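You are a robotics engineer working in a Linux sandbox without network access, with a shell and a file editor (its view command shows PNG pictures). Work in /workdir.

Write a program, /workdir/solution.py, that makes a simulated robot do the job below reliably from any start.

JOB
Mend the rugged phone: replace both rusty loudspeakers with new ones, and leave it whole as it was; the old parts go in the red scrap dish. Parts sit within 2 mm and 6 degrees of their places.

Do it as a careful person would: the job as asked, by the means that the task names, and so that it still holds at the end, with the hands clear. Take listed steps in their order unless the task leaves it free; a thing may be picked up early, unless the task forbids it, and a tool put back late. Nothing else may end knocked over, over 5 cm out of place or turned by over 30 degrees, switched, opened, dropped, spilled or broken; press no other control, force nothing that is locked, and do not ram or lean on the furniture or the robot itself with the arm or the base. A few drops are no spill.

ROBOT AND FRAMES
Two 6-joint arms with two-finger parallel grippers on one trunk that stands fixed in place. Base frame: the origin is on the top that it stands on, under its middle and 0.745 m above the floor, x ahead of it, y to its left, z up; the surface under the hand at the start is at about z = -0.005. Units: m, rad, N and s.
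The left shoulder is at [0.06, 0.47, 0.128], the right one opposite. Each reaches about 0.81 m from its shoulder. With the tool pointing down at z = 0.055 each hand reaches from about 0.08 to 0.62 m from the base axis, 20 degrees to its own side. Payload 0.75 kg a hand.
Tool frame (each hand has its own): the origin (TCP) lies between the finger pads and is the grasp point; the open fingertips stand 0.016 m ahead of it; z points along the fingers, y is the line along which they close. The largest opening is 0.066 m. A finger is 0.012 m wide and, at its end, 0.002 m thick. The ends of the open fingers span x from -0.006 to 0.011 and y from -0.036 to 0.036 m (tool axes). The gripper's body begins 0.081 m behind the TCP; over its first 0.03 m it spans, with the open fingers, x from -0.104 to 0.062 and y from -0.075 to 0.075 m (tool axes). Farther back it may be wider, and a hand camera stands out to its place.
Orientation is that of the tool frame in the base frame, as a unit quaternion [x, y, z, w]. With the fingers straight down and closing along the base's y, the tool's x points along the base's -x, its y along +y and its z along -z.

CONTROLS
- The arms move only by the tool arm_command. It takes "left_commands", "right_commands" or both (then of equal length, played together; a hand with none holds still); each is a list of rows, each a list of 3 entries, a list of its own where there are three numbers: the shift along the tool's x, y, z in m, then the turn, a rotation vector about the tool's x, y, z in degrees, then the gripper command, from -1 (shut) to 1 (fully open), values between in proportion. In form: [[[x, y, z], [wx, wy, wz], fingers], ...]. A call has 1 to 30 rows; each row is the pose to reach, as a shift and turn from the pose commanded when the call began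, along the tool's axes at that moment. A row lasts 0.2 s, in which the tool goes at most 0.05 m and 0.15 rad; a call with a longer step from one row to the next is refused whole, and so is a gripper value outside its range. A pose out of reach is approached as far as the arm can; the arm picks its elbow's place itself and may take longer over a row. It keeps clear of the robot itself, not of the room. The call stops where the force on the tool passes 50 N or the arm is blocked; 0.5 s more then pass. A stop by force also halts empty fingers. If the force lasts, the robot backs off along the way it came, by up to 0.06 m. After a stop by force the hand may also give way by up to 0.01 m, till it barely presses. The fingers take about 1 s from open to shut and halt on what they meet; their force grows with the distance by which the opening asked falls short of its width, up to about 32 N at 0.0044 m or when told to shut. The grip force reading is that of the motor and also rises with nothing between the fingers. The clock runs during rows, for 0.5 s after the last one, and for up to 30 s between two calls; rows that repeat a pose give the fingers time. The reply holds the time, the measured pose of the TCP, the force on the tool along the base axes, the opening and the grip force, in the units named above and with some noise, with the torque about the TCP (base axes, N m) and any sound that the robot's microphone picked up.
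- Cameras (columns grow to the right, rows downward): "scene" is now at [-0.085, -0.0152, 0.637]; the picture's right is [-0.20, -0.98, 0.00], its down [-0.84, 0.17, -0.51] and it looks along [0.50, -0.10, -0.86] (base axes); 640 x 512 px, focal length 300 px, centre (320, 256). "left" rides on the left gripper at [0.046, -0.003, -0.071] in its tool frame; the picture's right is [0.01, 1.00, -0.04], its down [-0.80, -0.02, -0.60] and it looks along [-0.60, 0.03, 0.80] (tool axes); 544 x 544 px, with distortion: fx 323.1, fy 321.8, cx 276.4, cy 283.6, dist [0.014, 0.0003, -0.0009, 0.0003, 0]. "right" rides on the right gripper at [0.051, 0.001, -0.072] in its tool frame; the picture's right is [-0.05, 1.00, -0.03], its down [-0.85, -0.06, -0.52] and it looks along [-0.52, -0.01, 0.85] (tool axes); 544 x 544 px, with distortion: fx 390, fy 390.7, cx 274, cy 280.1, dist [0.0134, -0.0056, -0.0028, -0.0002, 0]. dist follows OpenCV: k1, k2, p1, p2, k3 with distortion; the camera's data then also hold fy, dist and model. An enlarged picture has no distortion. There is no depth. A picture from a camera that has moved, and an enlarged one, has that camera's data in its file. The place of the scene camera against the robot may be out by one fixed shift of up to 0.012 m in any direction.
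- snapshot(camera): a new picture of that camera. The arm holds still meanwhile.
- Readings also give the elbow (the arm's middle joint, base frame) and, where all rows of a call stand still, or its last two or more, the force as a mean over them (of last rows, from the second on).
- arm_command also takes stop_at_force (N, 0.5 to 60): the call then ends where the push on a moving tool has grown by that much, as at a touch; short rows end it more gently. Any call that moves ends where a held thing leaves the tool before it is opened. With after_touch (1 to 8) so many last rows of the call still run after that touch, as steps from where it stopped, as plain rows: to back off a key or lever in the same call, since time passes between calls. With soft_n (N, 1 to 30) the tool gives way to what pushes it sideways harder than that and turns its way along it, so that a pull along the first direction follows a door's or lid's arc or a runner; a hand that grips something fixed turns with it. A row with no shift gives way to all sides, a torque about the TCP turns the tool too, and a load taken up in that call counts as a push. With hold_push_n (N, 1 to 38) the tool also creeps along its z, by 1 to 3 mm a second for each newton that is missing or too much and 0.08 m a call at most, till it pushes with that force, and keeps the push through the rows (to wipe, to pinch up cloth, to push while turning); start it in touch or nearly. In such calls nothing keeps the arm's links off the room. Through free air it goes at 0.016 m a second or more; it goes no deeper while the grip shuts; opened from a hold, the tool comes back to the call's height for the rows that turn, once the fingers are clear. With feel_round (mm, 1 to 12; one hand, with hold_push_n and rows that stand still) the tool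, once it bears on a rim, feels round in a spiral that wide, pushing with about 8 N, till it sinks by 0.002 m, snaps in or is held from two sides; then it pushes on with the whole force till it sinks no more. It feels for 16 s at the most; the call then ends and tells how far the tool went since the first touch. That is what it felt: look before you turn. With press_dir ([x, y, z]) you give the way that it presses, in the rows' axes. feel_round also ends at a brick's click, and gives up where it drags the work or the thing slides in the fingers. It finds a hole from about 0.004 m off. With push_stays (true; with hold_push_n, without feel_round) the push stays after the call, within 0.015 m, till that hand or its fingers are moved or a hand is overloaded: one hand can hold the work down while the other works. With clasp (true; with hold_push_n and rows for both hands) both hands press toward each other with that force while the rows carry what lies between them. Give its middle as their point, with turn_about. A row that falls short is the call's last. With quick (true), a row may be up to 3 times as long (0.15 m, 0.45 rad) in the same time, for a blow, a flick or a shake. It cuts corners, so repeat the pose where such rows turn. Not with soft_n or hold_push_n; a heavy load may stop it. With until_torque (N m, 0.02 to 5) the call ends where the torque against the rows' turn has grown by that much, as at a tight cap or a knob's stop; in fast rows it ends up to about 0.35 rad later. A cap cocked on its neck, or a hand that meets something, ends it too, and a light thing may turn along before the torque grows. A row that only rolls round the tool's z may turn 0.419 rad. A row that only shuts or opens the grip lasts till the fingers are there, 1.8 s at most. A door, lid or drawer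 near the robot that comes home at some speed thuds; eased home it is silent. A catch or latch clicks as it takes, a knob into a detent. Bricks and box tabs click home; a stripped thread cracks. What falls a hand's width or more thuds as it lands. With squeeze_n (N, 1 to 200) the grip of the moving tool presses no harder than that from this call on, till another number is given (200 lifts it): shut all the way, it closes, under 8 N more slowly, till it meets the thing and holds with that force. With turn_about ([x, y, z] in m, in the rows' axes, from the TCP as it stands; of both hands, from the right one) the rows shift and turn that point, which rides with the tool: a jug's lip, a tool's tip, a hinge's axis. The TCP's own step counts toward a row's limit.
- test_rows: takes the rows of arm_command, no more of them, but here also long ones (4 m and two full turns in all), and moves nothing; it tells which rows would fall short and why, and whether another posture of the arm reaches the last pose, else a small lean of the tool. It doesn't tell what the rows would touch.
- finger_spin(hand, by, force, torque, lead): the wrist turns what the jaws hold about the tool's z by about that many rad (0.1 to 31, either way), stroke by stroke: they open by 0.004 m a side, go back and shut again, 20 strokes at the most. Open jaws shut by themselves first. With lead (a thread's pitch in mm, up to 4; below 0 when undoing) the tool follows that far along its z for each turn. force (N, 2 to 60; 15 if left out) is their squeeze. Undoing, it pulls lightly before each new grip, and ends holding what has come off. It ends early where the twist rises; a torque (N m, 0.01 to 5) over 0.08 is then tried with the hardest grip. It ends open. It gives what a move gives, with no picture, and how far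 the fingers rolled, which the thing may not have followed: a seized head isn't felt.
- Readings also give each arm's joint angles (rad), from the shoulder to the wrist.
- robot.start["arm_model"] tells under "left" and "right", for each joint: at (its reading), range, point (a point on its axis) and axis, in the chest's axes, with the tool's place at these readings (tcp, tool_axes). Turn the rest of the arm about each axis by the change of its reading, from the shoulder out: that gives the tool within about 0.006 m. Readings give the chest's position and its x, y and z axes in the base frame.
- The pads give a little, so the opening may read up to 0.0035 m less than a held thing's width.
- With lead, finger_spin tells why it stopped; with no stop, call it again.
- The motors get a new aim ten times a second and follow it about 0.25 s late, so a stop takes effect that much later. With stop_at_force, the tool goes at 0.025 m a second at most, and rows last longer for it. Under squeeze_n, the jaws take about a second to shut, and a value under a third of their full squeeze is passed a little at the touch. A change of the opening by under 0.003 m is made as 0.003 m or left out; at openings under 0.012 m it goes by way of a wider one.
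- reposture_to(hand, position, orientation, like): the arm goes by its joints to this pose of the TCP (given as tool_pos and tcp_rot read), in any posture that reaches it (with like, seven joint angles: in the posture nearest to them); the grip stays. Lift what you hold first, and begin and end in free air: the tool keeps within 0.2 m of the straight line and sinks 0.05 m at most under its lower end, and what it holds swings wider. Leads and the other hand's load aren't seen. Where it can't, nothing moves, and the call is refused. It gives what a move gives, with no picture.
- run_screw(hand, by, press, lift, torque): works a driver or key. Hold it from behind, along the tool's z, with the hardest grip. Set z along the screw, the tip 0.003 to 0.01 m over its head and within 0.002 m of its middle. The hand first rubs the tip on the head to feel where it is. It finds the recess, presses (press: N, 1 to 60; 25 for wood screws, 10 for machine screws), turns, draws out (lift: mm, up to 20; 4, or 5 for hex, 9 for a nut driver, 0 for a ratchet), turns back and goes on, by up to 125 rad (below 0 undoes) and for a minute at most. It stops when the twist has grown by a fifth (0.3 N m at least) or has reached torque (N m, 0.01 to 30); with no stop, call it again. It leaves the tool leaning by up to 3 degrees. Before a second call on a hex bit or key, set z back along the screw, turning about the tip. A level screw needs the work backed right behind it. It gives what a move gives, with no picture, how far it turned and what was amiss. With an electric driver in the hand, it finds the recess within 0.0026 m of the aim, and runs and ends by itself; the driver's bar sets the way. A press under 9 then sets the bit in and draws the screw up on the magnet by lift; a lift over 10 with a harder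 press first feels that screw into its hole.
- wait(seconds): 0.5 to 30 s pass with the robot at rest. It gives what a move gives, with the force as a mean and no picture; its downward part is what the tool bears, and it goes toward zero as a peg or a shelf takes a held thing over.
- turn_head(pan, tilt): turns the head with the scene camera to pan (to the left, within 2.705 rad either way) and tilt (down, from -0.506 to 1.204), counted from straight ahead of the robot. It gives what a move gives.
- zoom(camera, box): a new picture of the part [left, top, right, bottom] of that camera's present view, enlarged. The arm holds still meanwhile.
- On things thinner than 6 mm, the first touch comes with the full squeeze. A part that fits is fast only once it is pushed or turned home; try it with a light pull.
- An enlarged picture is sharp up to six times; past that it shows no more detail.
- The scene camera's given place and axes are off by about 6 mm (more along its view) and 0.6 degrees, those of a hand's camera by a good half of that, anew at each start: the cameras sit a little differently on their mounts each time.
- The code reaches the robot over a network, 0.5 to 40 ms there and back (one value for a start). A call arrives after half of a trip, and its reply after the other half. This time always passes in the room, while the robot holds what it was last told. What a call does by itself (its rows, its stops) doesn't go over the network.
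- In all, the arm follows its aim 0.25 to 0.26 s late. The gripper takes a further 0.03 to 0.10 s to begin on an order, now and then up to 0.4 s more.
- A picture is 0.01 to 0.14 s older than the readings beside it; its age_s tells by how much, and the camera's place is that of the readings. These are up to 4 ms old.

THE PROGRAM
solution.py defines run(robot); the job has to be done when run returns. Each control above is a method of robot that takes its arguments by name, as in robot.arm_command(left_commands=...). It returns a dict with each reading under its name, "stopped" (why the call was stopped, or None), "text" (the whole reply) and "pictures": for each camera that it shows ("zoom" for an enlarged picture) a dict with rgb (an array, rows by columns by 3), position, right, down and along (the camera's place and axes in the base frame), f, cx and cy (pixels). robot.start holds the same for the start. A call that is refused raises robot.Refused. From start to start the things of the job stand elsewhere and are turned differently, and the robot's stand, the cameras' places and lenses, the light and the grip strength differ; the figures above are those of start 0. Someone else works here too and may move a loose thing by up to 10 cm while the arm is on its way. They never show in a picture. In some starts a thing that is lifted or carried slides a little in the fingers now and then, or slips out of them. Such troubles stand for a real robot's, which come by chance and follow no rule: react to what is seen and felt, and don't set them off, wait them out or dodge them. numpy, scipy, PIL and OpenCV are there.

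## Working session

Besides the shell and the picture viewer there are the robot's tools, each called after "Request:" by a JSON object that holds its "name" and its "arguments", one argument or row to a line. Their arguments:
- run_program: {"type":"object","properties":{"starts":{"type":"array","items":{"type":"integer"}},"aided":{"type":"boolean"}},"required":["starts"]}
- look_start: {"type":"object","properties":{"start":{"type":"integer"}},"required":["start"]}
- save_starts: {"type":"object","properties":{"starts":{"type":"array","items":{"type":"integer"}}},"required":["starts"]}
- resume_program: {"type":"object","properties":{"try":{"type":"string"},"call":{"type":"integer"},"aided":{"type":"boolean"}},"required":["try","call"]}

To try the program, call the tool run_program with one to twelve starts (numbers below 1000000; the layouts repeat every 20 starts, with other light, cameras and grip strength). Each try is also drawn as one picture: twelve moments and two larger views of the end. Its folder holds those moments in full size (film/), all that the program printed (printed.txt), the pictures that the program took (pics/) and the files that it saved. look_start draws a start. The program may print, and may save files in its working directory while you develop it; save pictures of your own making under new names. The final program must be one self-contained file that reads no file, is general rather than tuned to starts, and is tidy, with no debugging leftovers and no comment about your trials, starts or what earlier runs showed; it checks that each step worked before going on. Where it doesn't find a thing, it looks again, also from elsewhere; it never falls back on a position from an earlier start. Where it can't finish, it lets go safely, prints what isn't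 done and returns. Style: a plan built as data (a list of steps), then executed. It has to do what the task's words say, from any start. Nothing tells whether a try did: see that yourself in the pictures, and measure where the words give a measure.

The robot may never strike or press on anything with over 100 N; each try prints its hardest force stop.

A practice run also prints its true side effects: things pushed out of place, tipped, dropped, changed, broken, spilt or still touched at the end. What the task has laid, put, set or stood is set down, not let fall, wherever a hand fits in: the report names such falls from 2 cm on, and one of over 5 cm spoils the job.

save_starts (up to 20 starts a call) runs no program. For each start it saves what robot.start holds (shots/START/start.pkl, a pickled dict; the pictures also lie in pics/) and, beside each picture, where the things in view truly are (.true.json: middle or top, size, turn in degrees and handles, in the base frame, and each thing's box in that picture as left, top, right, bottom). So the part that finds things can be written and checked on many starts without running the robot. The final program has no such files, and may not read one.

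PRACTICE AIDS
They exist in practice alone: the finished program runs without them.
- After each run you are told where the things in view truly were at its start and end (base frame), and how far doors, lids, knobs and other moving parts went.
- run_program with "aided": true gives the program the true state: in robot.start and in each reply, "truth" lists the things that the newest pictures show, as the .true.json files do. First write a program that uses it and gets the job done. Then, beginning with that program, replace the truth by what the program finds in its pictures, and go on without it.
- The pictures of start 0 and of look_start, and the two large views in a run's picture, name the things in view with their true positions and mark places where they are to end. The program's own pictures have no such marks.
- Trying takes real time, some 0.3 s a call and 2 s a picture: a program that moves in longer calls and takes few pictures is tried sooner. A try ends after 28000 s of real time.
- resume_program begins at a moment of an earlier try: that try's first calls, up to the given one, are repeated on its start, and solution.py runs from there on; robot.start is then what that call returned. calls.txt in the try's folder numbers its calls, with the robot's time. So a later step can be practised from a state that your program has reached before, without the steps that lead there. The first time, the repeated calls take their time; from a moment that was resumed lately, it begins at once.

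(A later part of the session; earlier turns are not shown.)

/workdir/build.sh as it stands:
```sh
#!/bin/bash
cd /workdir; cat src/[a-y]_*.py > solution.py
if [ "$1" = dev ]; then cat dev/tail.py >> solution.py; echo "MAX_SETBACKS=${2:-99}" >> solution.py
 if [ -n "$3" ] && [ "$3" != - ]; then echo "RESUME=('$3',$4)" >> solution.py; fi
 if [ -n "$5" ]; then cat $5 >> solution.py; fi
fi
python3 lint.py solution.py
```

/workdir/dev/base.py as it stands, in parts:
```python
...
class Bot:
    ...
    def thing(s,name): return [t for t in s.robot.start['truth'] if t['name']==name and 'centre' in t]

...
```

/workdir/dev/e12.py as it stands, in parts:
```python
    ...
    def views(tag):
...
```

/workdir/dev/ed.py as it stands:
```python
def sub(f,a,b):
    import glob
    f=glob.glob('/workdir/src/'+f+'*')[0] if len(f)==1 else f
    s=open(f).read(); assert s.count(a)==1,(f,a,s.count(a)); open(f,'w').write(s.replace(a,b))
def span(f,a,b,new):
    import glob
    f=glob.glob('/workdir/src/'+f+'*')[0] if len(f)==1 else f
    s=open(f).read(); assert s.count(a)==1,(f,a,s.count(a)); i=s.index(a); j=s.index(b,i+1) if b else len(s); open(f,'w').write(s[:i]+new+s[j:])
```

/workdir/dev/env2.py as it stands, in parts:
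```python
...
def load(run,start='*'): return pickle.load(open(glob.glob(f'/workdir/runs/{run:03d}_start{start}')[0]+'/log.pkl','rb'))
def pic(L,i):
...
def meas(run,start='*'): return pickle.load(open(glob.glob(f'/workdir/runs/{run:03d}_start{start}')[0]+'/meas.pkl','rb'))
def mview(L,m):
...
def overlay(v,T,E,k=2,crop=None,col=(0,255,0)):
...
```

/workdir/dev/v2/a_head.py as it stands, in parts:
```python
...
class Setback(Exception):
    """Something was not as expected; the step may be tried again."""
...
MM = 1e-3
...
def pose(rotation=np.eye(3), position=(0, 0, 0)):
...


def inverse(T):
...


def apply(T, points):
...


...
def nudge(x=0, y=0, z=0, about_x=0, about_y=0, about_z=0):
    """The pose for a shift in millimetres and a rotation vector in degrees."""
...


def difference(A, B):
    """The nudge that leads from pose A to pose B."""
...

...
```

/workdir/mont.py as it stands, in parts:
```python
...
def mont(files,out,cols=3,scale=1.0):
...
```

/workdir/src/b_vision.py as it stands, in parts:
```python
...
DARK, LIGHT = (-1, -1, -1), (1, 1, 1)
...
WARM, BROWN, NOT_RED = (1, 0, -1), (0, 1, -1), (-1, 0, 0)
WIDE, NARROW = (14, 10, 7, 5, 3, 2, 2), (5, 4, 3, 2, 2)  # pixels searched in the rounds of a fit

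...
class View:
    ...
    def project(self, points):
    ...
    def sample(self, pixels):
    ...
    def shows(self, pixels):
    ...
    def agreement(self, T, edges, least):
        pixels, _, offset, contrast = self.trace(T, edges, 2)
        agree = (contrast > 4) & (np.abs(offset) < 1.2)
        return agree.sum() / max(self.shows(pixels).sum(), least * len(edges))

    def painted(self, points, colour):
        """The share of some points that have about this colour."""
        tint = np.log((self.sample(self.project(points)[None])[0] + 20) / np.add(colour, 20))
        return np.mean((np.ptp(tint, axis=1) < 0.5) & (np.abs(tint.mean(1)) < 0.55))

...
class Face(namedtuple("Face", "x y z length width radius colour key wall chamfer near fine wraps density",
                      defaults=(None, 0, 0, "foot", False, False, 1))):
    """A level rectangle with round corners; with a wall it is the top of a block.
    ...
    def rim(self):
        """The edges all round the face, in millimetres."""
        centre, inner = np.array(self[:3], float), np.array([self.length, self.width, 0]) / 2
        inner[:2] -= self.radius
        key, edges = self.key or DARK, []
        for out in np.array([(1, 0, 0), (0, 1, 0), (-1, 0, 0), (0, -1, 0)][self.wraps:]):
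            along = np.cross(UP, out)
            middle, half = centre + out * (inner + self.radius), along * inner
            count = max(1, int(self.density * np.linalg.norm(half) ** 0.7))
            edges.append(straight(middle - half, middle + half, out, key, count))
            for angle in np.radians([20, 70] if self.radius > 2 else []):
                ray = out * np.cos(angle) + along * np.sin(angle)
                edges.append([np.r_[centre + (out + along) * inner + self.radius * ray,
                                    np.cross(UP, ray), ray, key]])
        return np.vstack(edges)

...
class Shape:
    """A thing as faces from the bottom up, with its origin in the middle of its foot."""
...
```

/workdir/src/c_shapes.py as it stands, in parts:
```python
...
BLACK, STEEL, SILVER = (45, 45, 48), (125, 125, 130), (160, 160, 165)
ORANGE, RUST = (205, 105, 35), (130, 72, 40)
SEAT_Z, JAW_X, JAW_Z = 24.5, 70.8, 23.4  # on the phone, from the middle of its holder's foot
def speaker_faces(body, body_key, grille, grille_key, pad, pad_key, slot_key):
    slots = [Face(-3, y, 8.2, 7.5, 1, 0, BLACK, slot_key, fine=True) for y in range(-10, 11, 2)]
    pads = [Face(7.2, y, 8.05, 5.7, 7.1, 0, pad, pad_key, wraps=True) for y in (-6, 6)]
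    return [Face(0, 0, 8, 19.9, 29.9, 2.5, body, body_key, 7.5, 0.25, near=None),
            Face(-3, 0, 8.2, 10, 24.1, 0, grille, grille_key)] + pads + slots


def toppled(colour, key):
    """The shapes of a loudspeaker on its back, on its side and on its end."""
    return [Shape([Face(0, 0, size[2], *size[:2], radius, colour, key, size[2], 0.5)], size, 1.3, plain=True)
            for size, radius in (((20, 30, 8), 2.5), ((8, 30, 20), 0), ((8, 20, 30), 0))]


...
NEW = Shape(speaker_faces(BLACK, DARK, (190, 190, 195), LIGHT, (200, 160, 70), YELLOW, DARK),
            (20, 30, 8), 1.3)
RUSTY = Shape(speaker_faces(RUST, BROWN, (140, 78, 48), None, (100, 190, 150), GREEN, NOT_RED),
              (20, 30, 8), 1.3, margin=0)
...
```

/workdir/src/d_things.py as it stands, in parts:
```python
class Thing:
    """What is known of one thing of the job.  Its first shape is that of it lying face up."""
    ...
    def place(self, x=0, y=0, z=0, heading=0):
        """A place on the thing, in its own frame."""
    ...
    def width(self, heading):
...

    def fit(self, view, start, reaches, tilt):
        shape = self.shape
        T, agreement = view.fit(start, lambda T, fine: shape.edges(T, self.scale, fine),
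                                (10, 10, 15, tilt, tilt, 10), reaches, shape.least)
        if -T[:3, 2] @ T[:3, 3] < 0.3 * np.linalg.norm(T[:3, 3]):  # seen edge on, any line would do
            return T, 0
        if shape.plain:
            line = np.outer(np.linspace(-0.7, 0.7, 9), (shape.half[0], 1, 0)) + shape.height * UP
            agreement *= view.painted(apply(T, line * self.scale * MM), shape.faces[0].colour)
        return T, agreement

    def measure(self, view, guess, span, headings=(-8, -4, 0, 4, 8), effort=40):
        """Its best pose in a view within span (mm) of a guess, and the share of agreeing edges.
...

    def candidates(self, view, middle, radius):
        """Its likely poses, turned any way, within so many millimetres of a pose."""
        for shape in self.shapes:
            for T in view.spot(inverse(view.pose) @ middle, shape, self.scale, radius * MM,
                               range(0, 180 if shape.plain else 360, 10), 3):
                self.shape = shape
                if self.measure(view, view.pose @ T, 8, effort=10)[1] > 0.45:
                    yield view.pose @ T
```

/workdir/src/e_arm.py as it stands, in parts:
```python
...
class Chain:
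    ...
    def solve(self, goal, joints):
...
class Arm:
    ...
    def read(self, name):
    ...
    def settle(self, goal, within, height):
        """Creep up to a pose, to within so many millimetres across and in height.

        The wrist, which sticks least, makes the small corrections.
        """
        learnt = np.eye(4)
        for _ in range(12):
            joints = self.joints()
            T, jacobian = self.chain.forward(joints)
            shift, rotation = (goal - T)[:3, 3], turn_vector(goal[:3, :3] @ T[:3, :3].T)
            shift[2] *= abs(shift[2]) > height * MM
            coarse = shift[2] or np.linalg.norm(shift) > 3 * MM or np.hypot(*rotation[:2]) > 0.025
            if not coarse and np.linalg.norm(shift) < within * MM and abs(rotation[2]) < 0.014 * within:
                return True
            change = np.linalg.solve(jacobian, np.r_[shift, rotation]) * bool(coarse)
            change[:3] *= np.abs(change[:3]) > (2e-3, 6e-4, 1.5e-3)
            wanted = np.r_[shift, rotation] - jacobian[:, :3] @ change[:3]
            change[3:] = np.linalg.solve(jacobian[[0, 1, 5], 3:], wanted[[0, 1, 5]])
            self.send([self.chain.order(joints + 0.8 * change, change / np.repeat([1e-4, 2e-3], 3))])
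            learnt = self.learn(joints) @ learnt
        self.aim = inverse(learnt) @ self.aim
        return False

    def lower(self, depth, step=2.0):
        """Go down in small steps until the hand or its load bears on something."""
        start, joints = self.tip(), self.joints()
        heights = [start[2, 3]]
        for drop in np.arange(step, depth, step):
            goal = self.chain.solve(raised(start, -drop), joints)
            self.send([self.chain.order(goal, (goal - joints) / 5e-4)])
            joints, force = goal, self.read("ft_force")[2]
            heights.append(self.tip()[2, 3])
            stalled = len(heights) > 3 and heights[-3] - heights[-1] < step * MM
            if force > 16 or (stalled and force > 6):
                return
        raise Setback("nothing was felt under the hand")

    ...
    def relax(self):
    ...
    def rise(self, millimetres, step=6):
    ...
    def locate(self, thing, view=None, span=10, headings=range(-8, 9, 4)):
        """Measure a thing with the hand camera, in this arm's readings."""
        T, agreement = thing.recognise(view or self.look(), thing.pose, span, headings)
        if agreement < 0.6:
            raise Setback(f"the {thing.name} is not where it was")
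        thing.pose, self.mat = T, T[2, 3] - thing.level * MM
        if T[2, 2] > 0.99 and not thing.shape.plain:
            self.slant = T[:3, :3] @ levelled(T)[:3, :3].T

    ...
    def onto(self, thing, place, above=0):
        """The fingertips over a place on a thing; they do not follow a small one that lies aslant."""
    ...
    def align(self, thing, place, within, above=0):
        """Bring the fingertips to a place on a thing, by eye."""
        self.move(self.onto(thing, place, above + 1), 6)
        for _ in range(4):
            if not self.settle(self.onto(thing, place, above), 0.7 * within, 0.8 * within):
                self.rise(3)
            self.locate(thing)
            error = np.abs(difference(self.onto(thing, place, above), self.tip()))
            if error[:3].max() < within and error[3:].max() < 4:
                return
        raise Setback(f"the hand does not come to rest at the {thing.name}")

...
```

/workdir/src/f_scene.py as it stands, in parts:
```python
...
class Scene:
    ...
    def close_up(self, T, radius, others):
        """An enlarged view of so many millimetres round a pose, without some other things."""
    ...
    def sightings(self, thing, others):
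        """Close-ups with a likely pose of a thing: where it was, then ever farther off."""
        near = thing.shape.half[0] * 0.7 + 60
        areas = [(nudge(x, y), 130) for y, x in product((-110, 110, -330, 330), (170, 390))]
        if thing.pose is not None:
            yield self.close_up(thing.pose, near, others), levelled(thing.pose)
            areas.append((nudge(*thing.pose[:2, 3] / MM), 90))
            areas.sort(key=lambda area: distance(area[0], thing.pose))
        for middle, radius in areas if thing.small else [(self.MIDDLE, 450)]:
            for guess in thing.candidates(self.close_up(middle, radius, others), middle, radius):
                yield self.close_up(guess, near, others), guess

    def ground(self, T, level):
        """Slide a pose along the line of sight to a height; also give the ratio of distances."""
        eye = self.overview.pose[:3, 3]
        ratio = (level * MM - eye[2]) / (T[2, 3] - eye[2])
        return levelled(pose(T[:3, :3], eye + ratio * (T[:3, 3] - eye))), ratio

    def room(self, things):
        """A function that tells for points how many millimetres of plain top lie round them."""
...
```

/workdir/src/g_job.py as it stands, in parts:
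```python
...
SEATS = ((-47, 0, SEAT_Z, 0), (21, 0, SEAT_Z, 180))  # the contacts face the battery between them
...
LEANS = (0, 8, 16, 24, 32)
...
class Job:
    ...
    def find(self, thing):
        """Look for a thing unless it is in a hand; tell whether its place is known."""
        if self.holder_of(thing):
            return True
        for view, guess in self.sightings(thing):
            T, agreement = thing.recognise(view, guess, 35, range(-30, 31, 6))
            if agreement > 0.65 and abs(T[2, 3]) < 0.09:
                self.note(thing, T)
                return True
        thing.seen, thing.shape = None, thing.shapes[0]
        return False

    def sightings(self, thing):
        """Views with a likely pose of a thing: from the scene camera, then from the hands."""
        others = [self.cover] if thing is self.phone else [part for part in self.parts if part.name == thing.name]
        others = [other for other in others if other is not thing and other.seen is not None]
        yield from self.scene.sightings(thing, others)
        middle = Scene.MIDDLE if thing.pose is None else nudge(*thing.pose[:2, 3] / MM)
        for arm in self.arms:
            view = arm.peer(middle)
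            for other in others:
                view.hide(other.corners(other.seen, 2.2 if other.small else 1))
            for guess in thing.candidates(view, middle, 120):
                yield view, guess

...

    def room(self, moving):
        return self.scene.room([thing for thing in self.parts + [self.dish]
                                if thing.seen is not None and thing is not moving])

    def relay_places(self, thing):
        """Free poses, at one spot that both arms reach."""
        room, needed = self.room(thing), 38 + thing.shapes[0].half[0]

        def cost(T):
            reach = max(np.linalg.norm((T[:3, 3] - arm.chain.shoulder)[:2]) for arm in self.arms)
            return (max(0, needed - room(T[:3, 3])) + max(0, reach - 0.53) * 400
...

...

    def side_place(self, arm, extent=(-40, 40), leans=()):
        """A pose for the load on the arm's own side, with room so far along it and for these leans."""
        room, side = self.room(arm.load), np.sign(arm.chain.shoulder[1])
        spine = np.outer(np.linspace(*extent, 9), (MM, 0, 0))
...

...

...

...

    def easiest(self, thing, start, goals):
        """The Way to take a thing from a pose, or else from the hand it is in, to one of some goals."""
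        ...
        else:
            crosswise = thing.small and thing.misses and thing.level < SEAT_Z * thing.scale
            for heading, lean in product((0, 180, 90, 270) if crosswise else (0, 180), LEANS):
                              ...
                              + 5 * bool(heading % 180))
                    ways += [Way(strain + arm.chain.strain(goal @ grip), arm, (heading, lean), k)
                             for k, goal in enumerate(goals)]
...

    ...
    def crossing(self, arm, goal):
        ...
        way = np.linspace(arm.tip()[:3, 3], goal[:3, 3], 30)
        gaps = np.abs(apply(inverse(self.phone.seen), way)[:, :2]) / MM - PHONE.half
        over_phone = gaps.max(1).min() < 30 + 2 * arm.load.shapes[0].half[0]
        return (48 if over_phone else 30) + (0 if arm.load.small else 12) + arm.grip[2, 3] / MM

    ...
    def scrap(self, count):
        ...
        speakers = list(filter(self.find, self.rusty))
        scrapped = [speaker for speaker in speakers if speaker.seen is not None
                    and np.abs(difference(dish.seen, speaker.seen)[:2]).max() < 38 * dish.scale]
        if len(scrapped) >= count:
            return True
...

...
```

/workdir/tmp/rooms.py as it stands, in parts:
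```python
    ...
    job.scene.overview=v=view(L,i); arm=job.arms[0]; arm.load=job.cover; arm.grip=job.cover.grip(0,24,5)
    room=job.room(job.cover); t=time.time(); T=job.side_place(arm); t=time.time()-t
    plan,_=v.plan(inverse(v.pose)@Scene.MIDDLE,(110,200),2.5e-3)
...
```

```bash
cd /workdir && W=140 ./tr 36 16 | grep -B14 SETBACK | cut -c1-120; echo; W=140 ./tr 36 7 | grep -B6 SETBACK
```

```text
295 m114 right NEW 0.22 [1.4 2.5 3.2 -17.3 -23.4 -1.4]
295 m115 right NEW1 0.55 [-7.1 -13.5 40.3 9.4 26.3 3.6]
295 m116 right NEW2 0.67 [-1.2 3.8 3.3 11. 5.8 1.4]
295 m117 right NEW3 0.7 [1.3 4. -0.4 -26.7 2.9 -6.1]
297 settle 2 [-1.5 -0.4 -1.2] [-0.2 0.1 -0.1]
298 m118 right NEW 0.19 [-2.9 0.8 1.7 -15.4 0.9 -3.9]
298 m119 right NEW1 0.5 [-7.1 -2.3 29.4 -0.4 22.8 0.4]
298 m120 right NEW2 0.5 [-5.9 -1.7 17.9 -4.6 -2.6 -0.5]
298 m121 right NEW3 0.7 [9.2 5.9 3.4 -29.9 1.3 -10.5]
300 settle 2 [0.3 -1.6 1.2] [-0.6 -0.1 -0.5]
301 m122 right NEW 0.16 [0.6 6.7 -0.7 23.2 -18.8 5.3]
301 m123 right NEW1 0.5 [-4. 0.8 2.9 18.1 30.5 14.1]
301 m124 right NEW2 0.62 [-8.4 -12.8 15.2 26.8 -1.6 10.5]
301 m125 right NEW3 0.57 [0 -0.7 -8.8 1. 7.1 2.5]
301 SETBACK the hand does not come to rest at the new loudspeaker
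--
319 m144 left NEW 0.31 [7.2 -5.9 26.1 -28.3 9.2 8. ]
319 m145 left NEW1 0.48 [9.6 -6.9 0.6 4.9 -7.6 -1.8]
319 m146 left NEW2 0.62 [2.3 -5.1 10.1 10.3 6. -2.2]
319 m147 left NEW3 0.61 [1.8 -0.2 2.9 -32.6 -1.9 10 ]
322 settle 3 [0.8 -0.1 1.8] [ 0 -0.2 -0.3]
323 m148 left NEW 0.38 [1.6 -0.8 17.6 14.4 -15.6 -3.3]
323 m149 left NEW1 0.62 [8.1 -4.6 2.7 -19.4 7.7 1.8]
323 m150 left NEW2 0.88 [0.2 -3.7 -0.2 1.5 -1.3 -0.6]
323 m151 left NEW3 0.79 [-4. -0.8 -10.5 -35.9 -0.6 5. ]
324 settle 1 [-0.7 -0.1 -0.1] [-0.1 0.3 -0.2]
325 m152 left NEW 0.39 [3.4 4.6 30.6 17.3 -6.1 -3.6]
325 m153 left NEW1 0.58 [7.6 3.2 1.5 2.7 25.5 0.4]
325 m154 left NEW2 0.88 [1. 0.5 9.8 -3.9 3. 0.8]
325 m155 left NEW3 0.86 [-3.3 -4.8 0.3 -17.3 2.9 2.6]
325 SETBACK the hand does not come to rest at the new loudspeaker
--
338 m165 right NEW3 0.79 [7.3 -2.5 -12. 8. -18.2 1.9]
341 m166 right NEW 0.45 [4.7 0.4 -8.3 -23.7 5. -4.4]
341 m167 right NEW1 0.89 [3.7 3.1 4.4 -0.7 22.5 0.2]
341 m168 right NEW2 1.0 [1.1 2.5 0.2 -1.9 -0.1 0 ]
341 m169 right NEW3 1.0 [2.5 -4.1 0.2 -11.7 20.2 -4.2]
342 settle 0 [0 0.7 0.3] [-0.1 -0.4 -0.1]
343 m170 right NEW 0.64 [-1.2 6. 5.5 8.8 24.6 8.4]
343 m171 right NEW1 0.65 [6.5 4.8 -11.6 -27.2 -18.2 -3.5]
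343 m172 right NEW2 0.75 [2.8 -2.4 -15.8 -23.6 -12. -7.1]
343 m173 right NEW3 0.79 [4.2 0.2 -15.1 -8.6 -16.5 -1.7]
345 settle 2 [2.4 -1. -0.6] [ 0 -0.3 0.4]
346 m174 right NEW 0.67 [-1.1 -0.8 0.2 -0.2 2.3 -0.3]
353 settle 6 [0.1 0.4 0.6] [0.2 -0.1 0 ]
354 m175 right NEW 0.59 [1.4 2.2 0.4 0.5 -3.1 1.1]
354 SETBACK the new loudspeaker is not where it was
--
460 == fit_speaker 2
464 m207 scene PHONE 0.92 [-0.1 -2.3 4.4 0.6 0.5 1.6]
465 m208 scene NEW 0.97 [1.1 -6.3 8.5 0.7 1. 0.1]
466 m209 scene NEW 0.91 [-0.2 7.1 10.9 0.6 -0.5 1.6]
466 seat_error [-0.4 0.3 0 0 0 0.1]
466 seat_error [67.1 -0.2 0 0 0 179.9]
466 seat_error [66.7 -0.3 0 0 0 -179.9]
466 seat_error [-0.8 0.2 0 0 0 -0.1]
466 == close_phone
468 m210 scene COVER 1.0 [-1.3 -0.1 1.5 0.2 -1. 0.1]
470 m211 scene PHONE 0.92 [0.4 -7.7 10.7 0.6 0.5 0 ]
470 - pick_up left cover 0 0
473 m212 left COVER 1.0 [-7.8 -2.7 -9.4 0.5 0.4 -1.7]
475 m213 left COVER 0.22 [3.3 6.1 0 -0.1 -0.4 0 ]
475 SETBACK the cover is not where it was

237 m76 scene PHONE 0.97 [2.4 -9.3 13.7 0.2 -0.5 0 ]
238 m77 scene NEW 1.0 [6.3 11.7 22. 0.7 1.2 0 ]
239 m78 scene NEW 0.93 [-6.8 -8.3 12.3 -0.5 -1.2 -0.7]
239 - pick_up left new loudspeaker 0 16
243 m79 left NEW 0.94 [4.8 4.5 -2.6 2.3 0.3 -3.2]
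246 m80 left NEW 0.2 [5.5 -1.6 -4.9 9.4 -26.6 13.3]
246 SETBACK the new loudspeaker is not where it was
```

```bash
cd /workdir && W=140 ./tr 36 16 "== fit_speaker" | head -32;  W=140 ./tr 36 16 | grep -n "NEW" | head -12; cat mv.py; python3 mv.py 36 16 3 .9 114 150 175 212 213
```

```text
212 == fit_speaker 1
214 m68 scene PHONE 0.93 [0.5 -7.6 10.5 0.7 0.4 0 ]
215 m69 scene NEW 0.93 [-3.7 -8.6 15.7 -0.4 0.2 0 ]
216 m70 scene NEW 0.3 [8.2 -0.7 -6.5 -7.7 -30.1 6.1]
216 m71 scene NEW1 0.15 [-0.9 0.2 -3.1 -21.5 -12.8 -6.9]
216 m72 scene NEW2 0.81 [12.2 -11.6 8.4 -1. -0.8 0.9]
216 m73 scene NEW3 0.79 [-2.2 0.7 -0.2 9.3 23.9 -2.3]
216 - pick_up left new loudspeaker 0 16
220 m74 left NEW 0.95 [-3.6 -4.8 3.4 0.6 1.3 -1.3]
223 m75 left NEW 0.94 [0.3 0.4 0.2 -0.1 -0.1 -0.2]
225 settle 1 [-0.3 1.1 -1.4] [0.2 0.4 -0.2]
226 m76 left NEW 0.95 [-0.1 -0.1 0.2 0 0.1 0 ]
233 settle 6 [0 -0.7 -0.2] [ 0.1 -0.3 0 ]
234 m77 left NEW 0.95 [0.3 -0.1 0 0 -0.1 0 ]
235 grasp w 0.0281 of 29.3 hold [-0.3 0 0.3 0.1 -0.2 0 ] head 0 lean 16 q [1.2 0.7 1.1 0.1 1. -0.2]
237 m78 left NEW 0.94 [0.2 0 0 0.1 0.1 0.2]
240 m79 left NEW 0.96 [0 0 0 -0.1 -0.1 0 ]
240 m80 left PHONE 0.91 [0.8 -8.6 -4.9 -0.1 0.3 -1.7]
240 - insert left 
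242 m81 left NEW 0.92 [0 0 0 0 -0.1 0 ]
242 m82 left PHONE 0.91 [0.5 0.8 0.6 0 -0.1 0.1]
246 settle 3 [0.1 0.4 -0.1] [ 0.4 -0.2 -0.3]
247 m83 left NEW 0.98 [0.2 0 0 -0.1 -1. -0.2]
247 m84 left PHONE 0.89 [0.1 -0.2 0 0 0 0 ]
252 lower 52.2/4 52.2/3 51.5/3 50.4/4 50.4/8
253 m85 left NEW 0.87 [-0.1 0 -0.1 0.2 0.9 0.2]
253 m86 left PHONE 0.86 [0.1 -0.1 -0.1 0.2 0 0 ]
253 seat_error [0.5 0 -0.2 -0.6 -0.7 0.2]
255 - press_home left new loudspeaker 14
259 settle 1 [0.9 -0.3 0.5] [-0.5 -0.2 0 ]
260 m87 left NEW 0.85 [-0.7 1. 0.4 0 1.1 0.2]
266 lower 58.9/2 57.8/2 55.5/3 53.9/3 53.8/10
9:13 c4 scene NEW 0.97 [-2.1 -3.8 6.5 0.5 2. 3.1]
10:14 m5 scene NEW 0.93 [-2. -4.4 7.6 -0.1 0.2 2.8]
11:15 c6 scene NEW 0.19 [-3.1 -3.3 -3.8 -11.9 -6.9 5.4]
12:15 c7 scene NEW 0.15 [-0.8 0.7 -0.3 27. -4. 9.8]
13:15 c8 scene NEW 0.28 [-1.8 3.8 -5.5 2. 31. 7.7]
14:15 c9 scene NEW1 0.0 [-0.5 -0.4 -1.9 23.2 -1.8 24.1]
15:15 c10 scene NEW1 0.0 [0.6 0.3 0.4 -2. 0.6 -0.7]
16:15 c11 scene NEW1 0.0 [0.2 -0.5 -0.6 -9.1 -12.1 1.5]
17:15 c12 scene NEW2 0.0 [-0.5 -0.5 -0.1 -1.8 1.9 5.3]
18:15 c13 scene NEW2 0.92 [-4.1 -7.4 -6.6 -0.1 2.9 -7.4]
19:16 m14 scene NEW 0.36 [1.9 -2.9 -3.4 -14.2 -29.7 6.1]
20:16 m15 scene NEW1 0.62 [-1.5 -7.6 -7. -1.7 -44.5 -4.2]
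# mv.py RUN START cols scale m-indices (or pN for plain log picture): overlay of logged measurements
exec(open('/workdir/dev/env2.py').read())
run,st=int(sys.argv[1]),sys.argv[2]; L=load(run,st); M=meas(run,st); ims=[]
for a in sys.argv[5:]:
    if a[0]=='p': im=pic(L,int(a[1:]))['rgb']
    else:
        m=M[int(a)]; v,t=mview(L,m); T=inverse(v.pose)@m['T']; small=t.shape.half[0]<20; im=overlay(v,T,t.shape.edges(T,t.scale,True),2 if small else 1,544 if small else None)
    cv2.putText(im,a,(5,25),0,.8,(255,255,0),2); ims.append(im)
mont(ims,'/workdir/tmp/a.png',int(sys.argv[3]),float(sys.argv[4]))
```

View /workdir/tmp/a.png

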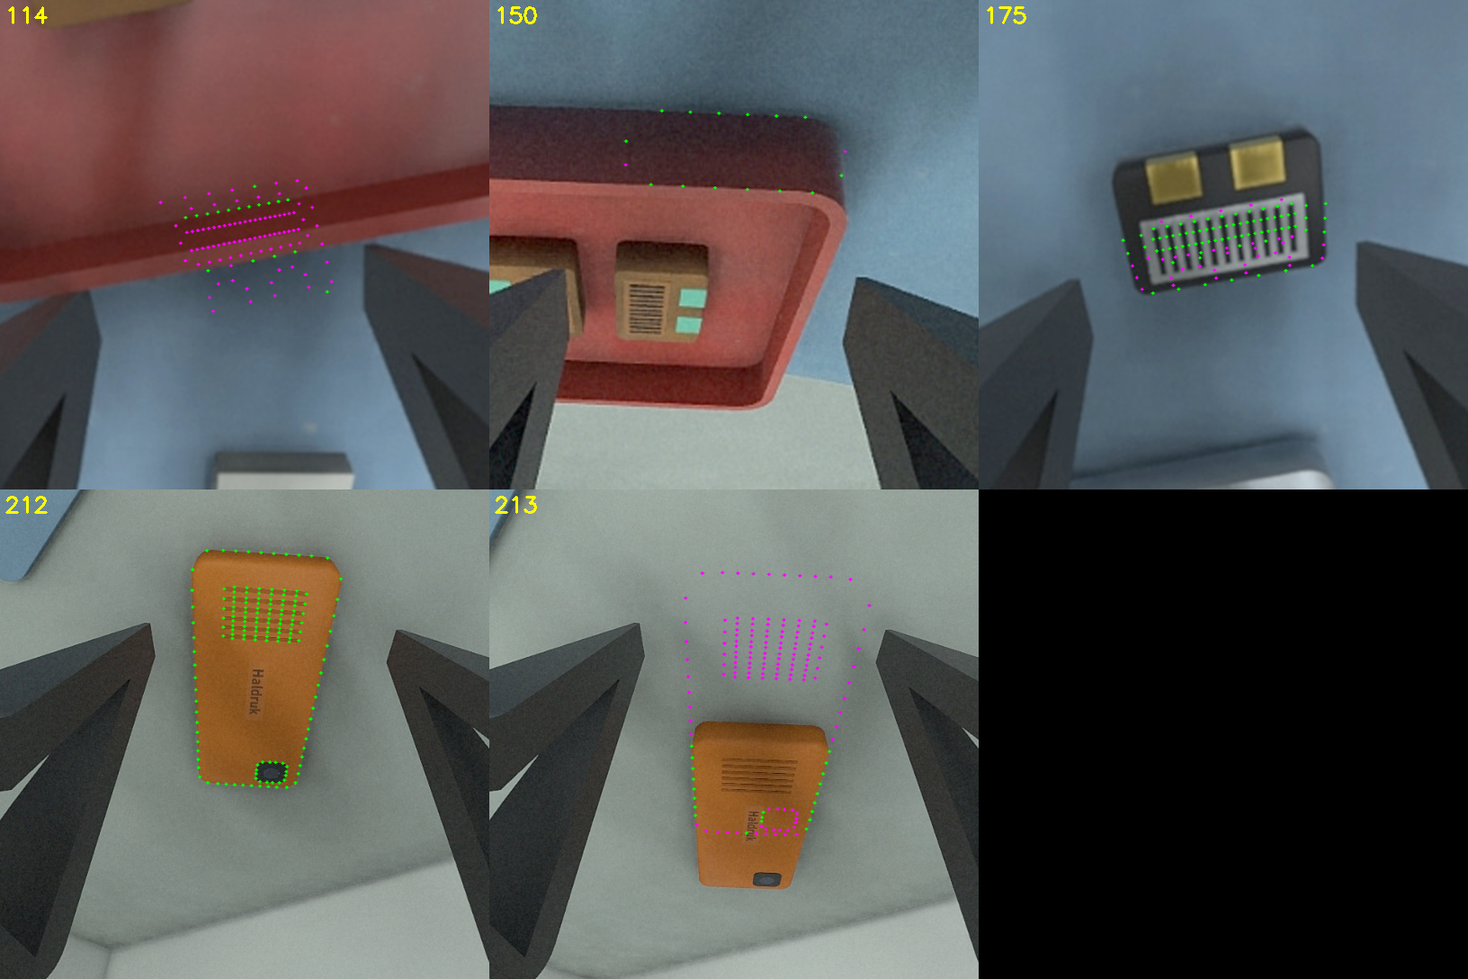

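```bash
cd /workdir && cat > tmp/stats.py <<'E'
exec(open('/workdir/dev/env2.py').read())
L=load(36,6)
for i in range(264,275): 
    if 'right_tool_pos' in L[i][2]: print(i,L[i][2]['right_tool_pos'],L[i][2]['right_ft_force'])
ims=[pic(L,266)['rgb'],pic(L,256)['rgb']]; L=load(36,7); ims+=[pic(L,243)['rgb'],pic(L,246)['rgb']]; mont(ims,'tmp/a.png',4,.7)
S={}; tints=[]
for d in sorted(glob.glob('runs/03[456]_start*')):
    run,st=int(d[5:8]),d.split('start')[1]; L=load(run,st); M=meas(run,st); n=0
    for k,m in enumerate(M):
        if m['q']<.6 or 'effort' in m['kw']: continue
        cam='scene' if L[m['idx']][1]['camera']=='scene' else 'hand'
        S.setdefault((m['shape'],cam),[]).append(m['q'])
        if m['shape'] in('NEW','RUSTY') and m['q']>.8:
            n+=1
            if n%12==0:
                v,t=mview(L,m); T,q=t.measure(v,m['T']@nudge(about_z=180),m['span']); S.setdefault((m['shape'],cam,'flip'),[]).append(q)
                P=apply(inverse(v.pose)@m['T'],np.array([(6,0,8),(7,0,8),(5,12,8),(5,-12,8)])*t.scale*MM); c=v.sample(v.project(P)[None])[0].mean(0)
                tint=np.log((c+20)/np.add(t.shape.faces[0].colour,20)); S.setdefault((m['shape'],cam,'ptp'),[]).append(np.ptp(tint)); S.setdefault((m['shape'],cam,'mean'),[]).append(tint.mean())
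for k in sorted(S): print(k,len(S[k]),np.percentile(S[k],[0,1,5,25,50,75,95,100]))
E
python3 tmp/stats.py
```

```text
265 [0.2572, -0.1175, 0.036] [-0.5, 0.5, 8.9]
267 [0.2573, -0.1175, 0.0359] [-3.1, -4.8, 18.1]
268 [0.2575, -0.1173, 0.0358] [-4.8, -8.1, 25.4]
269 [0.2576, -0.1171, 0.0357] [-6.3, -9.8, 30.0]
270 [0.2575, -0.1167, 0.0355] [-6.3, -11.0, 35.2]
271 [0.2576, -0.1166, 0.0354] [-7.6, -11.9, 38.5]
272 [0.2577, -0.1164, 0.0354] [-8.4, -14.5, 42.6]
273 [0.2576, -0.1163, 0.0358] [-1.0, -1.5, 1.4]
274 [0.2583, -0.1164, 0.0361] [0.3, 0.7, -3.1]
('COVER', 'hand') 426 [0.7  0.88 0.95 1.   1.   1.   1.   1.  ]
('COVER', 'scene') 90 [0.66 0.78 1.   1.   1.   1.   1.   1.  ]
('DISH', 'hand') 32 [0.86 0.86 0.87 0.95 1.   1.   1.   1.  ]
('DISH', 'scene') 102 [0.93 0.93 0.95 0.96 0.96 0.96 1.   1.  ]
('NEW', 'hand') 486 [0.64 0.78 0.8  0.91 0.95 1.   1.   1.  ]
('NEW', 'hand', 'flip') 42 [0.44 0.45 0.52 0.56 0.64 0.69 0.73 0.75]
('NEW', 'hand', 'mean') 42 [-0.78 -0.77 -0.71 -0.56 -0.47 -0.4  -0.24 -0.04]
('NEW', 'hand', 'ptp') 42 [0.   0.   0.02 0.03 0.05 0.08 0.11 0.11]
('NEW', 'scene') 197 [0.65 0.88 0.88 0.93 0.95 1.   1.   1.  ]
('NEW', 'scene', 'flip') 12 [0.51 0.51 0.52 0.6  0.63 0.66 0.74 0.75]
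('NEW', 'scene', 'mean') 12 [-0.31 -0.31 -0.31 -0.21 -0.15 -0.02  0.02  0.03]
('NEW', 'scene', 'ptp') 12 [0.02 0.02 0.03 0.03 0.04 0.07 0.1  0.1 ]
('NEW1', 'hand') 4 [0.62 0.62 0.62 0.64 0.66 0.72 0.86 0.89]
('NEW1', 'scene') 2 [0.62 0.62 0.62 0.64 0.67 0.7  0.72 0.73]
('NEW2', 'hand') 13 [0.61 0.61 0.61 0.67 0.75 0.88 1.   1.  ]
('NEW2', 'scene') 6 [0.75 0.75 0.75 0.77 0.81 0.81 0.86 0.88]
('NEW3', 'hand') 14 [0.61 0.61 0.63 0.65 0.71 0.79 0.91 1.  ]
('NEW3', 'scene') 7 [0.64 0.64 0.64 0.68 0.71 0.79 0.84 0.86]
('PHONE', 'hand') 338 [0.61 0.66 0.75 0.9  0.94 0.96 1.   1.  ]
('PHONE', 'scene') 226 [0.79 0.8  0.81 0.87 0.9  0.93 0.97 0.99]
('RUSTY', 'hand') 300 [0.74 0.77 0.78 0.91 0.96 1.   1.   1.  ]
('RUSTY', 'hand', 'flip') 16 [0.43 0.44 0.46 0.49 0.57 0.6  0.65 0.65]
('RUSTY', 'hand', 'mean') 16 [-0.5  -0.5  -0.48 -0.45 -0.43 -0.41 -0.34 -0.28]
('RUSTY', 'hand', 'ptp') 16 [0.14 0.15 0.2  0.27 0.33 0.36 0.43 0.5 ]
('RUSTY', 'scene') 170 [0.9  0.9  0.93 1.   1.   1.   1.   1.  ]
('RUSTY', 'scene', 'flip') 17 [0.46 0.46 0.46 0.47 0.51 0.56 0.62 0.63]
('RUSTY', 'scene', 'mean') 17 [-0.21 -0.2  -0.18 -0.15 -0.11 -0.02  0.06  0.13]
('RUSTY', 'scene', 'ptp') 17 [0.15 0.15 0.16 0.24 0.29 0.3  0.32 0.34]
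```

View /workdir/tmp/a.png

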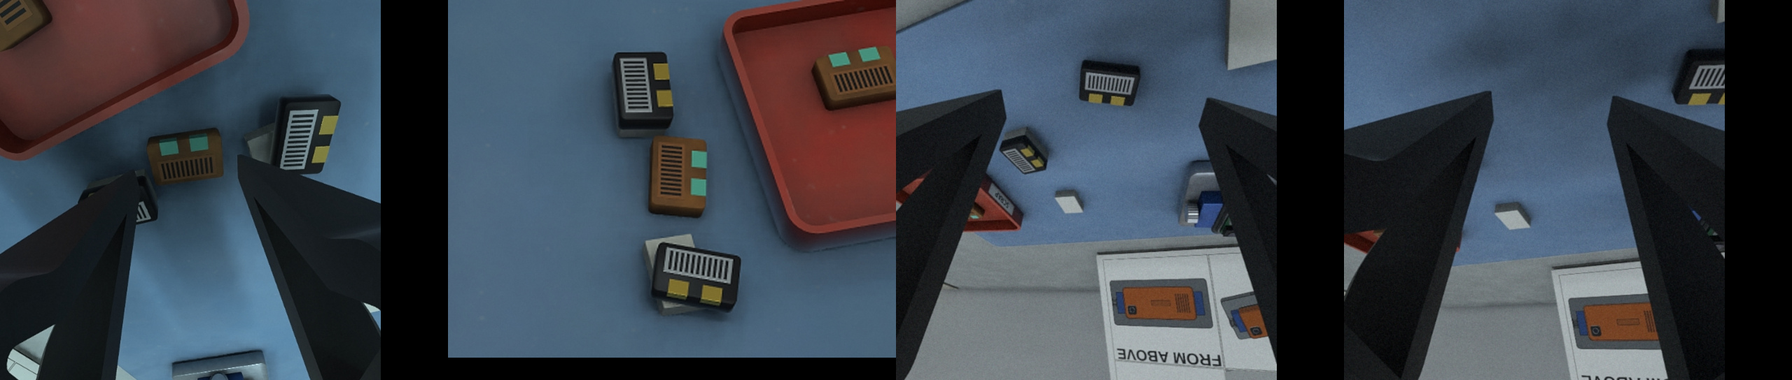

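```bash
cd /workdir && cat > tmp/dens.py <<'E'
exec(open('/workdir/dev/env2.py').read())
def variant(S,dg,dp):
    F=[f._replace(density=dp) if f.wraps else f._replace(density=dg) if i==1 else f for i,f in enumerate(S.faces)]
    return Shape(F,(20,30,8),1.3,margin=S.margin)
V=[(1,1),(1.5,2),(2,3)]
S={}
for d in sorted(glob.glob('runs/03[456]_start*')):
    run,st=int(d[5:8]),d.split('start')[1]; L=load(run,st); M=meas(run,st); n=0
    for k,m in enumerate(M[:-1]):
        if m['q']<.7 or 'effort' in m['kw'] or m['shape'] not in('NEW','RUSTY'): continue
        cam='scene' if L[m['idx']][1]['camera']=='scene' else 'hand'; n+=1
        seated=m['shape']=='NEW' and m['span']==10 and M[k+1]['shape']=='PHONE' and M[k+1]['idx']==m['idx']
        if not(seated or n%25==0): continue
        v,t=mview(L,m); base=t.shape
        if m['shape']=='RUSTY':
            P=apply(inverse(v.pose)@m['T'],np.array([(6,0,8),(7,0,8),(5,12,8),(5,-12,8)])*t.scale*MM); S.setdefault(('rustcol',cam),[]).append(v.sample(v.project(P)[None])[0].mean(0))
        for var in V:
            t.shape=variant(base,*var); T,q=t.measure(v,m['guess'],m['span'],*m['a'][:1])
            if seated:
                e=min((difference(M[k+1]['T']@t.place(*s),T) for s in SEATS),key=lambda e:abs(e[0])); S.setdefault(('seated',str(var)),[]).append(np.r_[e,q])
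            else:
                S.setdefault((m['shape'],str(var)),[]).append([q,t.measure(v,m['T']@nudge(about_z=180),m['span'])[1]])
for k in sorted(S): print(k,len(S[k]),np.mean(S[k],0),np.min(S[k],0),np.max(S[k],0))
E
time python3 tmp/dens.py
```

```text
('NEW', '(1, 1)') 20 [0.96 0.65] [0.83 0.42] [1.   0.72]
('NEW', '(1.5, 2)') 20 [0.97 0.59] [0.88 0.42] [1.   0.66]
('NEW', '(2, 3)') 20 [0.97 0.56] [0.9  0.41] [1.   0.61]
('RUSTY', '(1, 1)') 15 [0.99 0.53] [0.82 0.36] [1.   0.65]
('RUSTY', '(1.5, 2)') 15 [0.99 0.5 ] [0.87 0.3 ] [1.   0.55]
('RUSTY', '(2, 3)') 15 [0.99 0.49] [0.9  0.36] [1.   0.57]
('rustcol', 'hand') 14 [61.64 40.85 24.45] [45.8  35.2  21.26] [77.37 50.69 28.42]
('rustcol', 'scene') 1 [88.86 63.41 37.79] [88.86 63.41 37.79] [88.86 63.41 37.79]
('seated', '(1, 1)') 33 [ 0.15  0.04 -0.17 -0.08 -0.33  0.04  0.83] [-0.9  -0.51 -0.88 -1.7  -2.55 -0.57  0.77] [0.86 0.59 0.35 1.87 5.55 0.43 0.94]
('seated', '(1.5, 2)') 33 [ 0.17  0.07 -0.08  0.1  -0.37  0.05  0.87] [-0.42 -0.33 -0.47 -0.85 -1.92 -0.21  0.83] [0.77 0.35 0.4  2.04 1.11 0.39 0.95]
('seated', '(2, 3)') 33 [ 0.15  0.05 -0.06 -0.03 -0.32  0.03  0.9 ] [-0.44 -0.38 -0.36 -0.9  -1.81 -0.2   0.87] [0.76 0.34 0.48 0.57 1.2  0.36 0.96]
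real	1m31.128s
user	1m30.855s
sys	0m0.178s
```

```bash
cd /workdir && python3 - <<'E'
exec(open('dev/ed.py').read())
sub('c','pad, pad_key, wraps=True)','pad, pad_key, wraps=True, density=3)')
sub('c','grille, grille_key)] + pads','grille, grille_key, density=2)] + pads')
span('c','    return [Shape([Face(0, 0, size[2]','            for size, radius','''    return [Shape([Face(0, 0, size[2], *size[:2], radius, colour, key, size[2], 0.5, density=2)],
                  size, 1.3, plain=True)
''')
sub('c','(130, 72, 40)','(100, 66, 38)')
sub('c','(140, 78, 48)','(108, 70, 42)')
sub('b','WIDE, NARROW =','SIDES = np.array([(1, 0, 0), (0, 1, 0), (-1, 0, 0), (0, -1, 0)])\nSURE = 0.7  # the share of agreeing edges from which a thing counts as seen\nWIDE, NARROW =')
sub('b','for out in np.array([(1, 0, 0), (0, 1, 0), (-1, 0, 0), (0, -1, 0)][self.wraps:]):','for out in SIDES[int(self.wraps):]:')
sub('b','return agree.sum() / max(self.shows(pixels).sum(), least * len(edges))','return (agree.sum() + 1e-6) / max(self.shows(pixels).sum(), least * len(edges), 1e-6)')
sub('b','(np.ptp(tint, axis=1) < 0.5) & (np.abs(tint.mean(1)) < 0.55)','(np.ptp(tint, axis=1) < 0.3) & (np.abs(tint.mean(1) + 0.3) < 0.7)')
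sub('d','''            agreement *= view.painted(apply(T, line * self.scale * MM), shape.faces[0].colour)
''','''            agreement *= view.painted(apply(T, line * self.scale * MM), shape.faces[0].colour)
            edges = shape.edges(T, self.scale, True)
            agreement *= np.sqrt(min(view.agreement(T, edges[edges[:, 6:9] @ out > 0.7], 0) for out in SIDES))
''')
sub('d','''    def fit(self, view''','''    def gap(self, points):
        """By how many millimetres points lie outside its outline, as it was last seen."""
        return (np.abs(apply(inverse(self.seen), points)[..., :2]) / MM - self.shape.half * self.scale).max(-1)

    def fit(self, view''')
sub('d','''    def candidates(self, view, middle, radius):
        """Its likely poses, turned any way, within so many millimetres of a pose."""
        for shape in self.shapes:''','''    def candidates(self, view, middle, radius, shapes):
        """Its likely poses in some shapes, turned any way, within so many millimetres of a pose."""
        for shape in shapes:''')
span('f','        for middle, radius in areas if','    def ground','''        views = []
        for middle, radius in areas if thing.small else [(self.MIDDLE, 450)]:
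            views.append((self.close_up(middle, radius, others), middle, radius))
            for guess in thing.candidates(*views[-1], thing.shapes[:1]):
                yield self.close_up(guess, near, others), guess
        for view in views:
            for guess in thing.candidates(*view, thing.shapes[1:]):
                yield self.close_up(guess, near, others), guess

''')
sub('f','where it was, then ever farther off."""','where it was, ever farther off, and then toppled."""')
sub('g','thing.candidates(view, middle, 120)','thing.candidates(view, middle, 120, thing.shapes)')
sub('g','agreement > 0.65 and','agreement > SURE and')
sub('e','''        if agreement < 0.6:
            raise Setback(f"the {thing.name} is not where it was")''','''        if agreement < (SURE if thing.small else 0.6):
            thing.shape = thing.shapes[0]
            raise Setback(f"the {thing.name} is not where it was")''')
sub('e','''                return True
            change = np.linalg.solve(jacobian, np.r_[shift, rotation])''','''                return True
            if self.read("ft_force")[2] > BEARING:
                break
            change = np.linalg.solve(jacobian, np.r_[shift, rotation])''')
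sub('e','if force > 16 or','if force > BEARING or')
sub('e','SAG = ','BEARING = 16  # newtons that tell of a touch, whatever the friction in the joints\nSAG = ')
sub('e','''            if not self.settle(self.onto(thing, place, above), 0.7 * within, 0.8 * within):
                self.rise(3)''','''            if not self.settle(self.onto(thing, place, above), 0.7 * within, 0.8 * within):
                self.relax()
                self.rise(3)''')
span('g','            crosswise = thing.small','                    ways += [','''            loose = thing.small and thing.level < SEAT_Z * thing.scale
            for heading, lean in product((0, 180, 90, 270) if loose else (0, 180), LEANS):
                grip, bother = thing.grip(heading, lean), self.crowding(thing, start, heading)
                for arm in self.arms:
                    strain = (arm.chain.strain(start @ grip) + bother + 5 * bool(heading % 180)
                              + 3 * thing.misses.count((arm, heading)))
''')
sub('g','''    def easiest(self''','''    def crowding(self, thing, start, heading):
        """By how many millimetres other things are in the way of the fingers."""
        half = thing.width(heading) / 2 + 0.005
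        fingers = apply(start @ nudge(about_z=heading), [(0, -half, 0), (0, half, 0)])
        return sum(np.clip(10 - other.gap(fingers).min(), 0, 10) for other in self.others(thing)
                   if other.gap(start[:3, 3]) > 0)

    def easiest(self''')
span('g','    def room(self, moving):','    def relay_places','''    def others(self, thing):
        return [other for other in self.parts + [self.dish] if other.seen is not None and other is not thing]

''')
sub('g','room, needed = self.room(thing),','room, needed = self.scene.room(self.others(thing)),')
sub('g','room, side = self.room(arm.load),','room, side = self.scene.room(self.others(arm.load)),')
span('g','        others = [self.cover] if thing','        yield from','''        name = "cover" if thing is self.phone else thing.name
        others = [other for other in self.others(thing) if other.name == name]
''')
span('g','        gaps = np.abs(apply(inverse(self.phone.seen), way)','        return (48','''        over_phone = self.phone.gap(way).min() < 30 + 2 * arm.load.shapes[0].half[0]
''')
span('g','        scrapped = [speaker','        if len(scrapped)','''        scrapped = [speaker for speaker in speakers
                    if speaker.seen is not None and dish.gap(speaker.seen[:3, 3]) < -10]
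''')
E
sed -i 's/room=job.room(job.cover)/room=job.scene.room(job.others(job.cover))/' tmp/rooms.py
./build.sh dev 6; cat > tmp/falsep.py <<'E'
exec(open('/workdir/dev/env2.py').read())
ims=[]
for d in sorted(glob.glob('runs/03[56]_start*'))+['runs/032_start3']:
    run,st=int(d[5:8]),d.split('start')[1]; L=load(run,st); best=[]
    zs=[i for i,l in enumerate(L) if l[0]=='zoom']; zs=zs[3:9]+zs[-8:-4] if run>32 else zs[-6:]
    for i in zs:
        v=view(L,i); ray=v.pose[:3,2]; mid=pose(position=v.pose[:3,3]-ray*v.pose[2,3]/ray[2])
        for t in (Thing('n',NEW,*toppled(BLACK,DARK)),Thing('r',RUSTY,*toppled(RUST,BROWN))):
            for g in t.candidates(v,mid,110,t.shapes[1:]):
                T,q=t.measure(v,g,35); best.append((round(float(q),2),t.name,t.shapes.index(t.shape),i))
                if q>.55: T=inverse(v.pose)@T; im=overlay(v,T,t.shape.edges(T,t.scale,True),2,300); cv2.putText(im,f'{st} {best[-1]}',(5,25),0,.6,(255,255,0),2); ims.append(im)
    print(run,st,sorted(best)[::-1][:4],flush=True)
mont(ims[:20],'tmp/a.png',5,.8)
E
time timeout 560 python3 tmp/falsep.py
```

```text
35 10 [(0.92, 'n', 3, 460), (0.7, 'n', 3, 428), (0.65, 'n', 3, 428), (0.65, 'n', 1, 15)]
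35 11 [(0.75, 'n', 2, 10), (0.72, 'n', 2, 390), (0.53, 'n', 3, 10), (0.51, 'n', 3, 10)]
35 12 [(0.73, 'n', 3, 464), (0.69, 'n', 2, 464), (0.67, 'n', 3, 476), (0.67, 'n', 3, 425)]
35 6 [(0.8, 'n', 2, 10), (0.65, 'n', 3, 117), (0.59, 'n', 3, 117), (0.59, 'n', 3, 16)]
35 7 [(0.87, 'n', 2, 14), (0.61, 'n', 3, 10), (0.58, 'n', 2, 423), (0.55, 'n', 2, 443)]
35 8 [(1.0, 'n', 3, 377), (0.87, 'n', 2, 378), (0.81, 'n', 1, 378), (0.74, 'n', 2, 379)]
35 9 [(0.67, 'n', 3, 370), (0.62, 'n', 3, 10), (0.59, 'n', 3, 370), (0.57, 'n', 2, 370)]
36 10 [(0.83, 'n', 3, 352), (0.65, 'n', 3, 353), (0.62, 'n', 3, 16), (0.6, 'n', 1, 352)]
36 12 [(0.67, 'n', 3, 368), (0.62, 'n', 3, 369), (0.62, 'n', 3, 368), (0.62, 'n', 2, 368)]
36 13 [(0.95, 'n', 2, 293), (0.72, 'n', 2, 347), (0.69, 'r', 3, 15), (0.68, 'n', 3, 292)]
36 16 [(0.6, 'n', 2, 12), (0.57, 'n', 3, 12), (0.54, 'n', 3, 12)]
36 6 [(0.7, 'n', 3, 516), (0.7, 'n', 3, 462), (0.67, 'n', 3, 516), (0.61, 'n', 3, 12)]
36 7 [(0.93, 'n', 2, 342), (0.82, 'n', 2, 16), (0.7, 'n', 3, 342), (0.68, 'n', 3, 342)]
32 3 []
real	6m42.980s
user	6m40.499s
sys	0m0.368s
```

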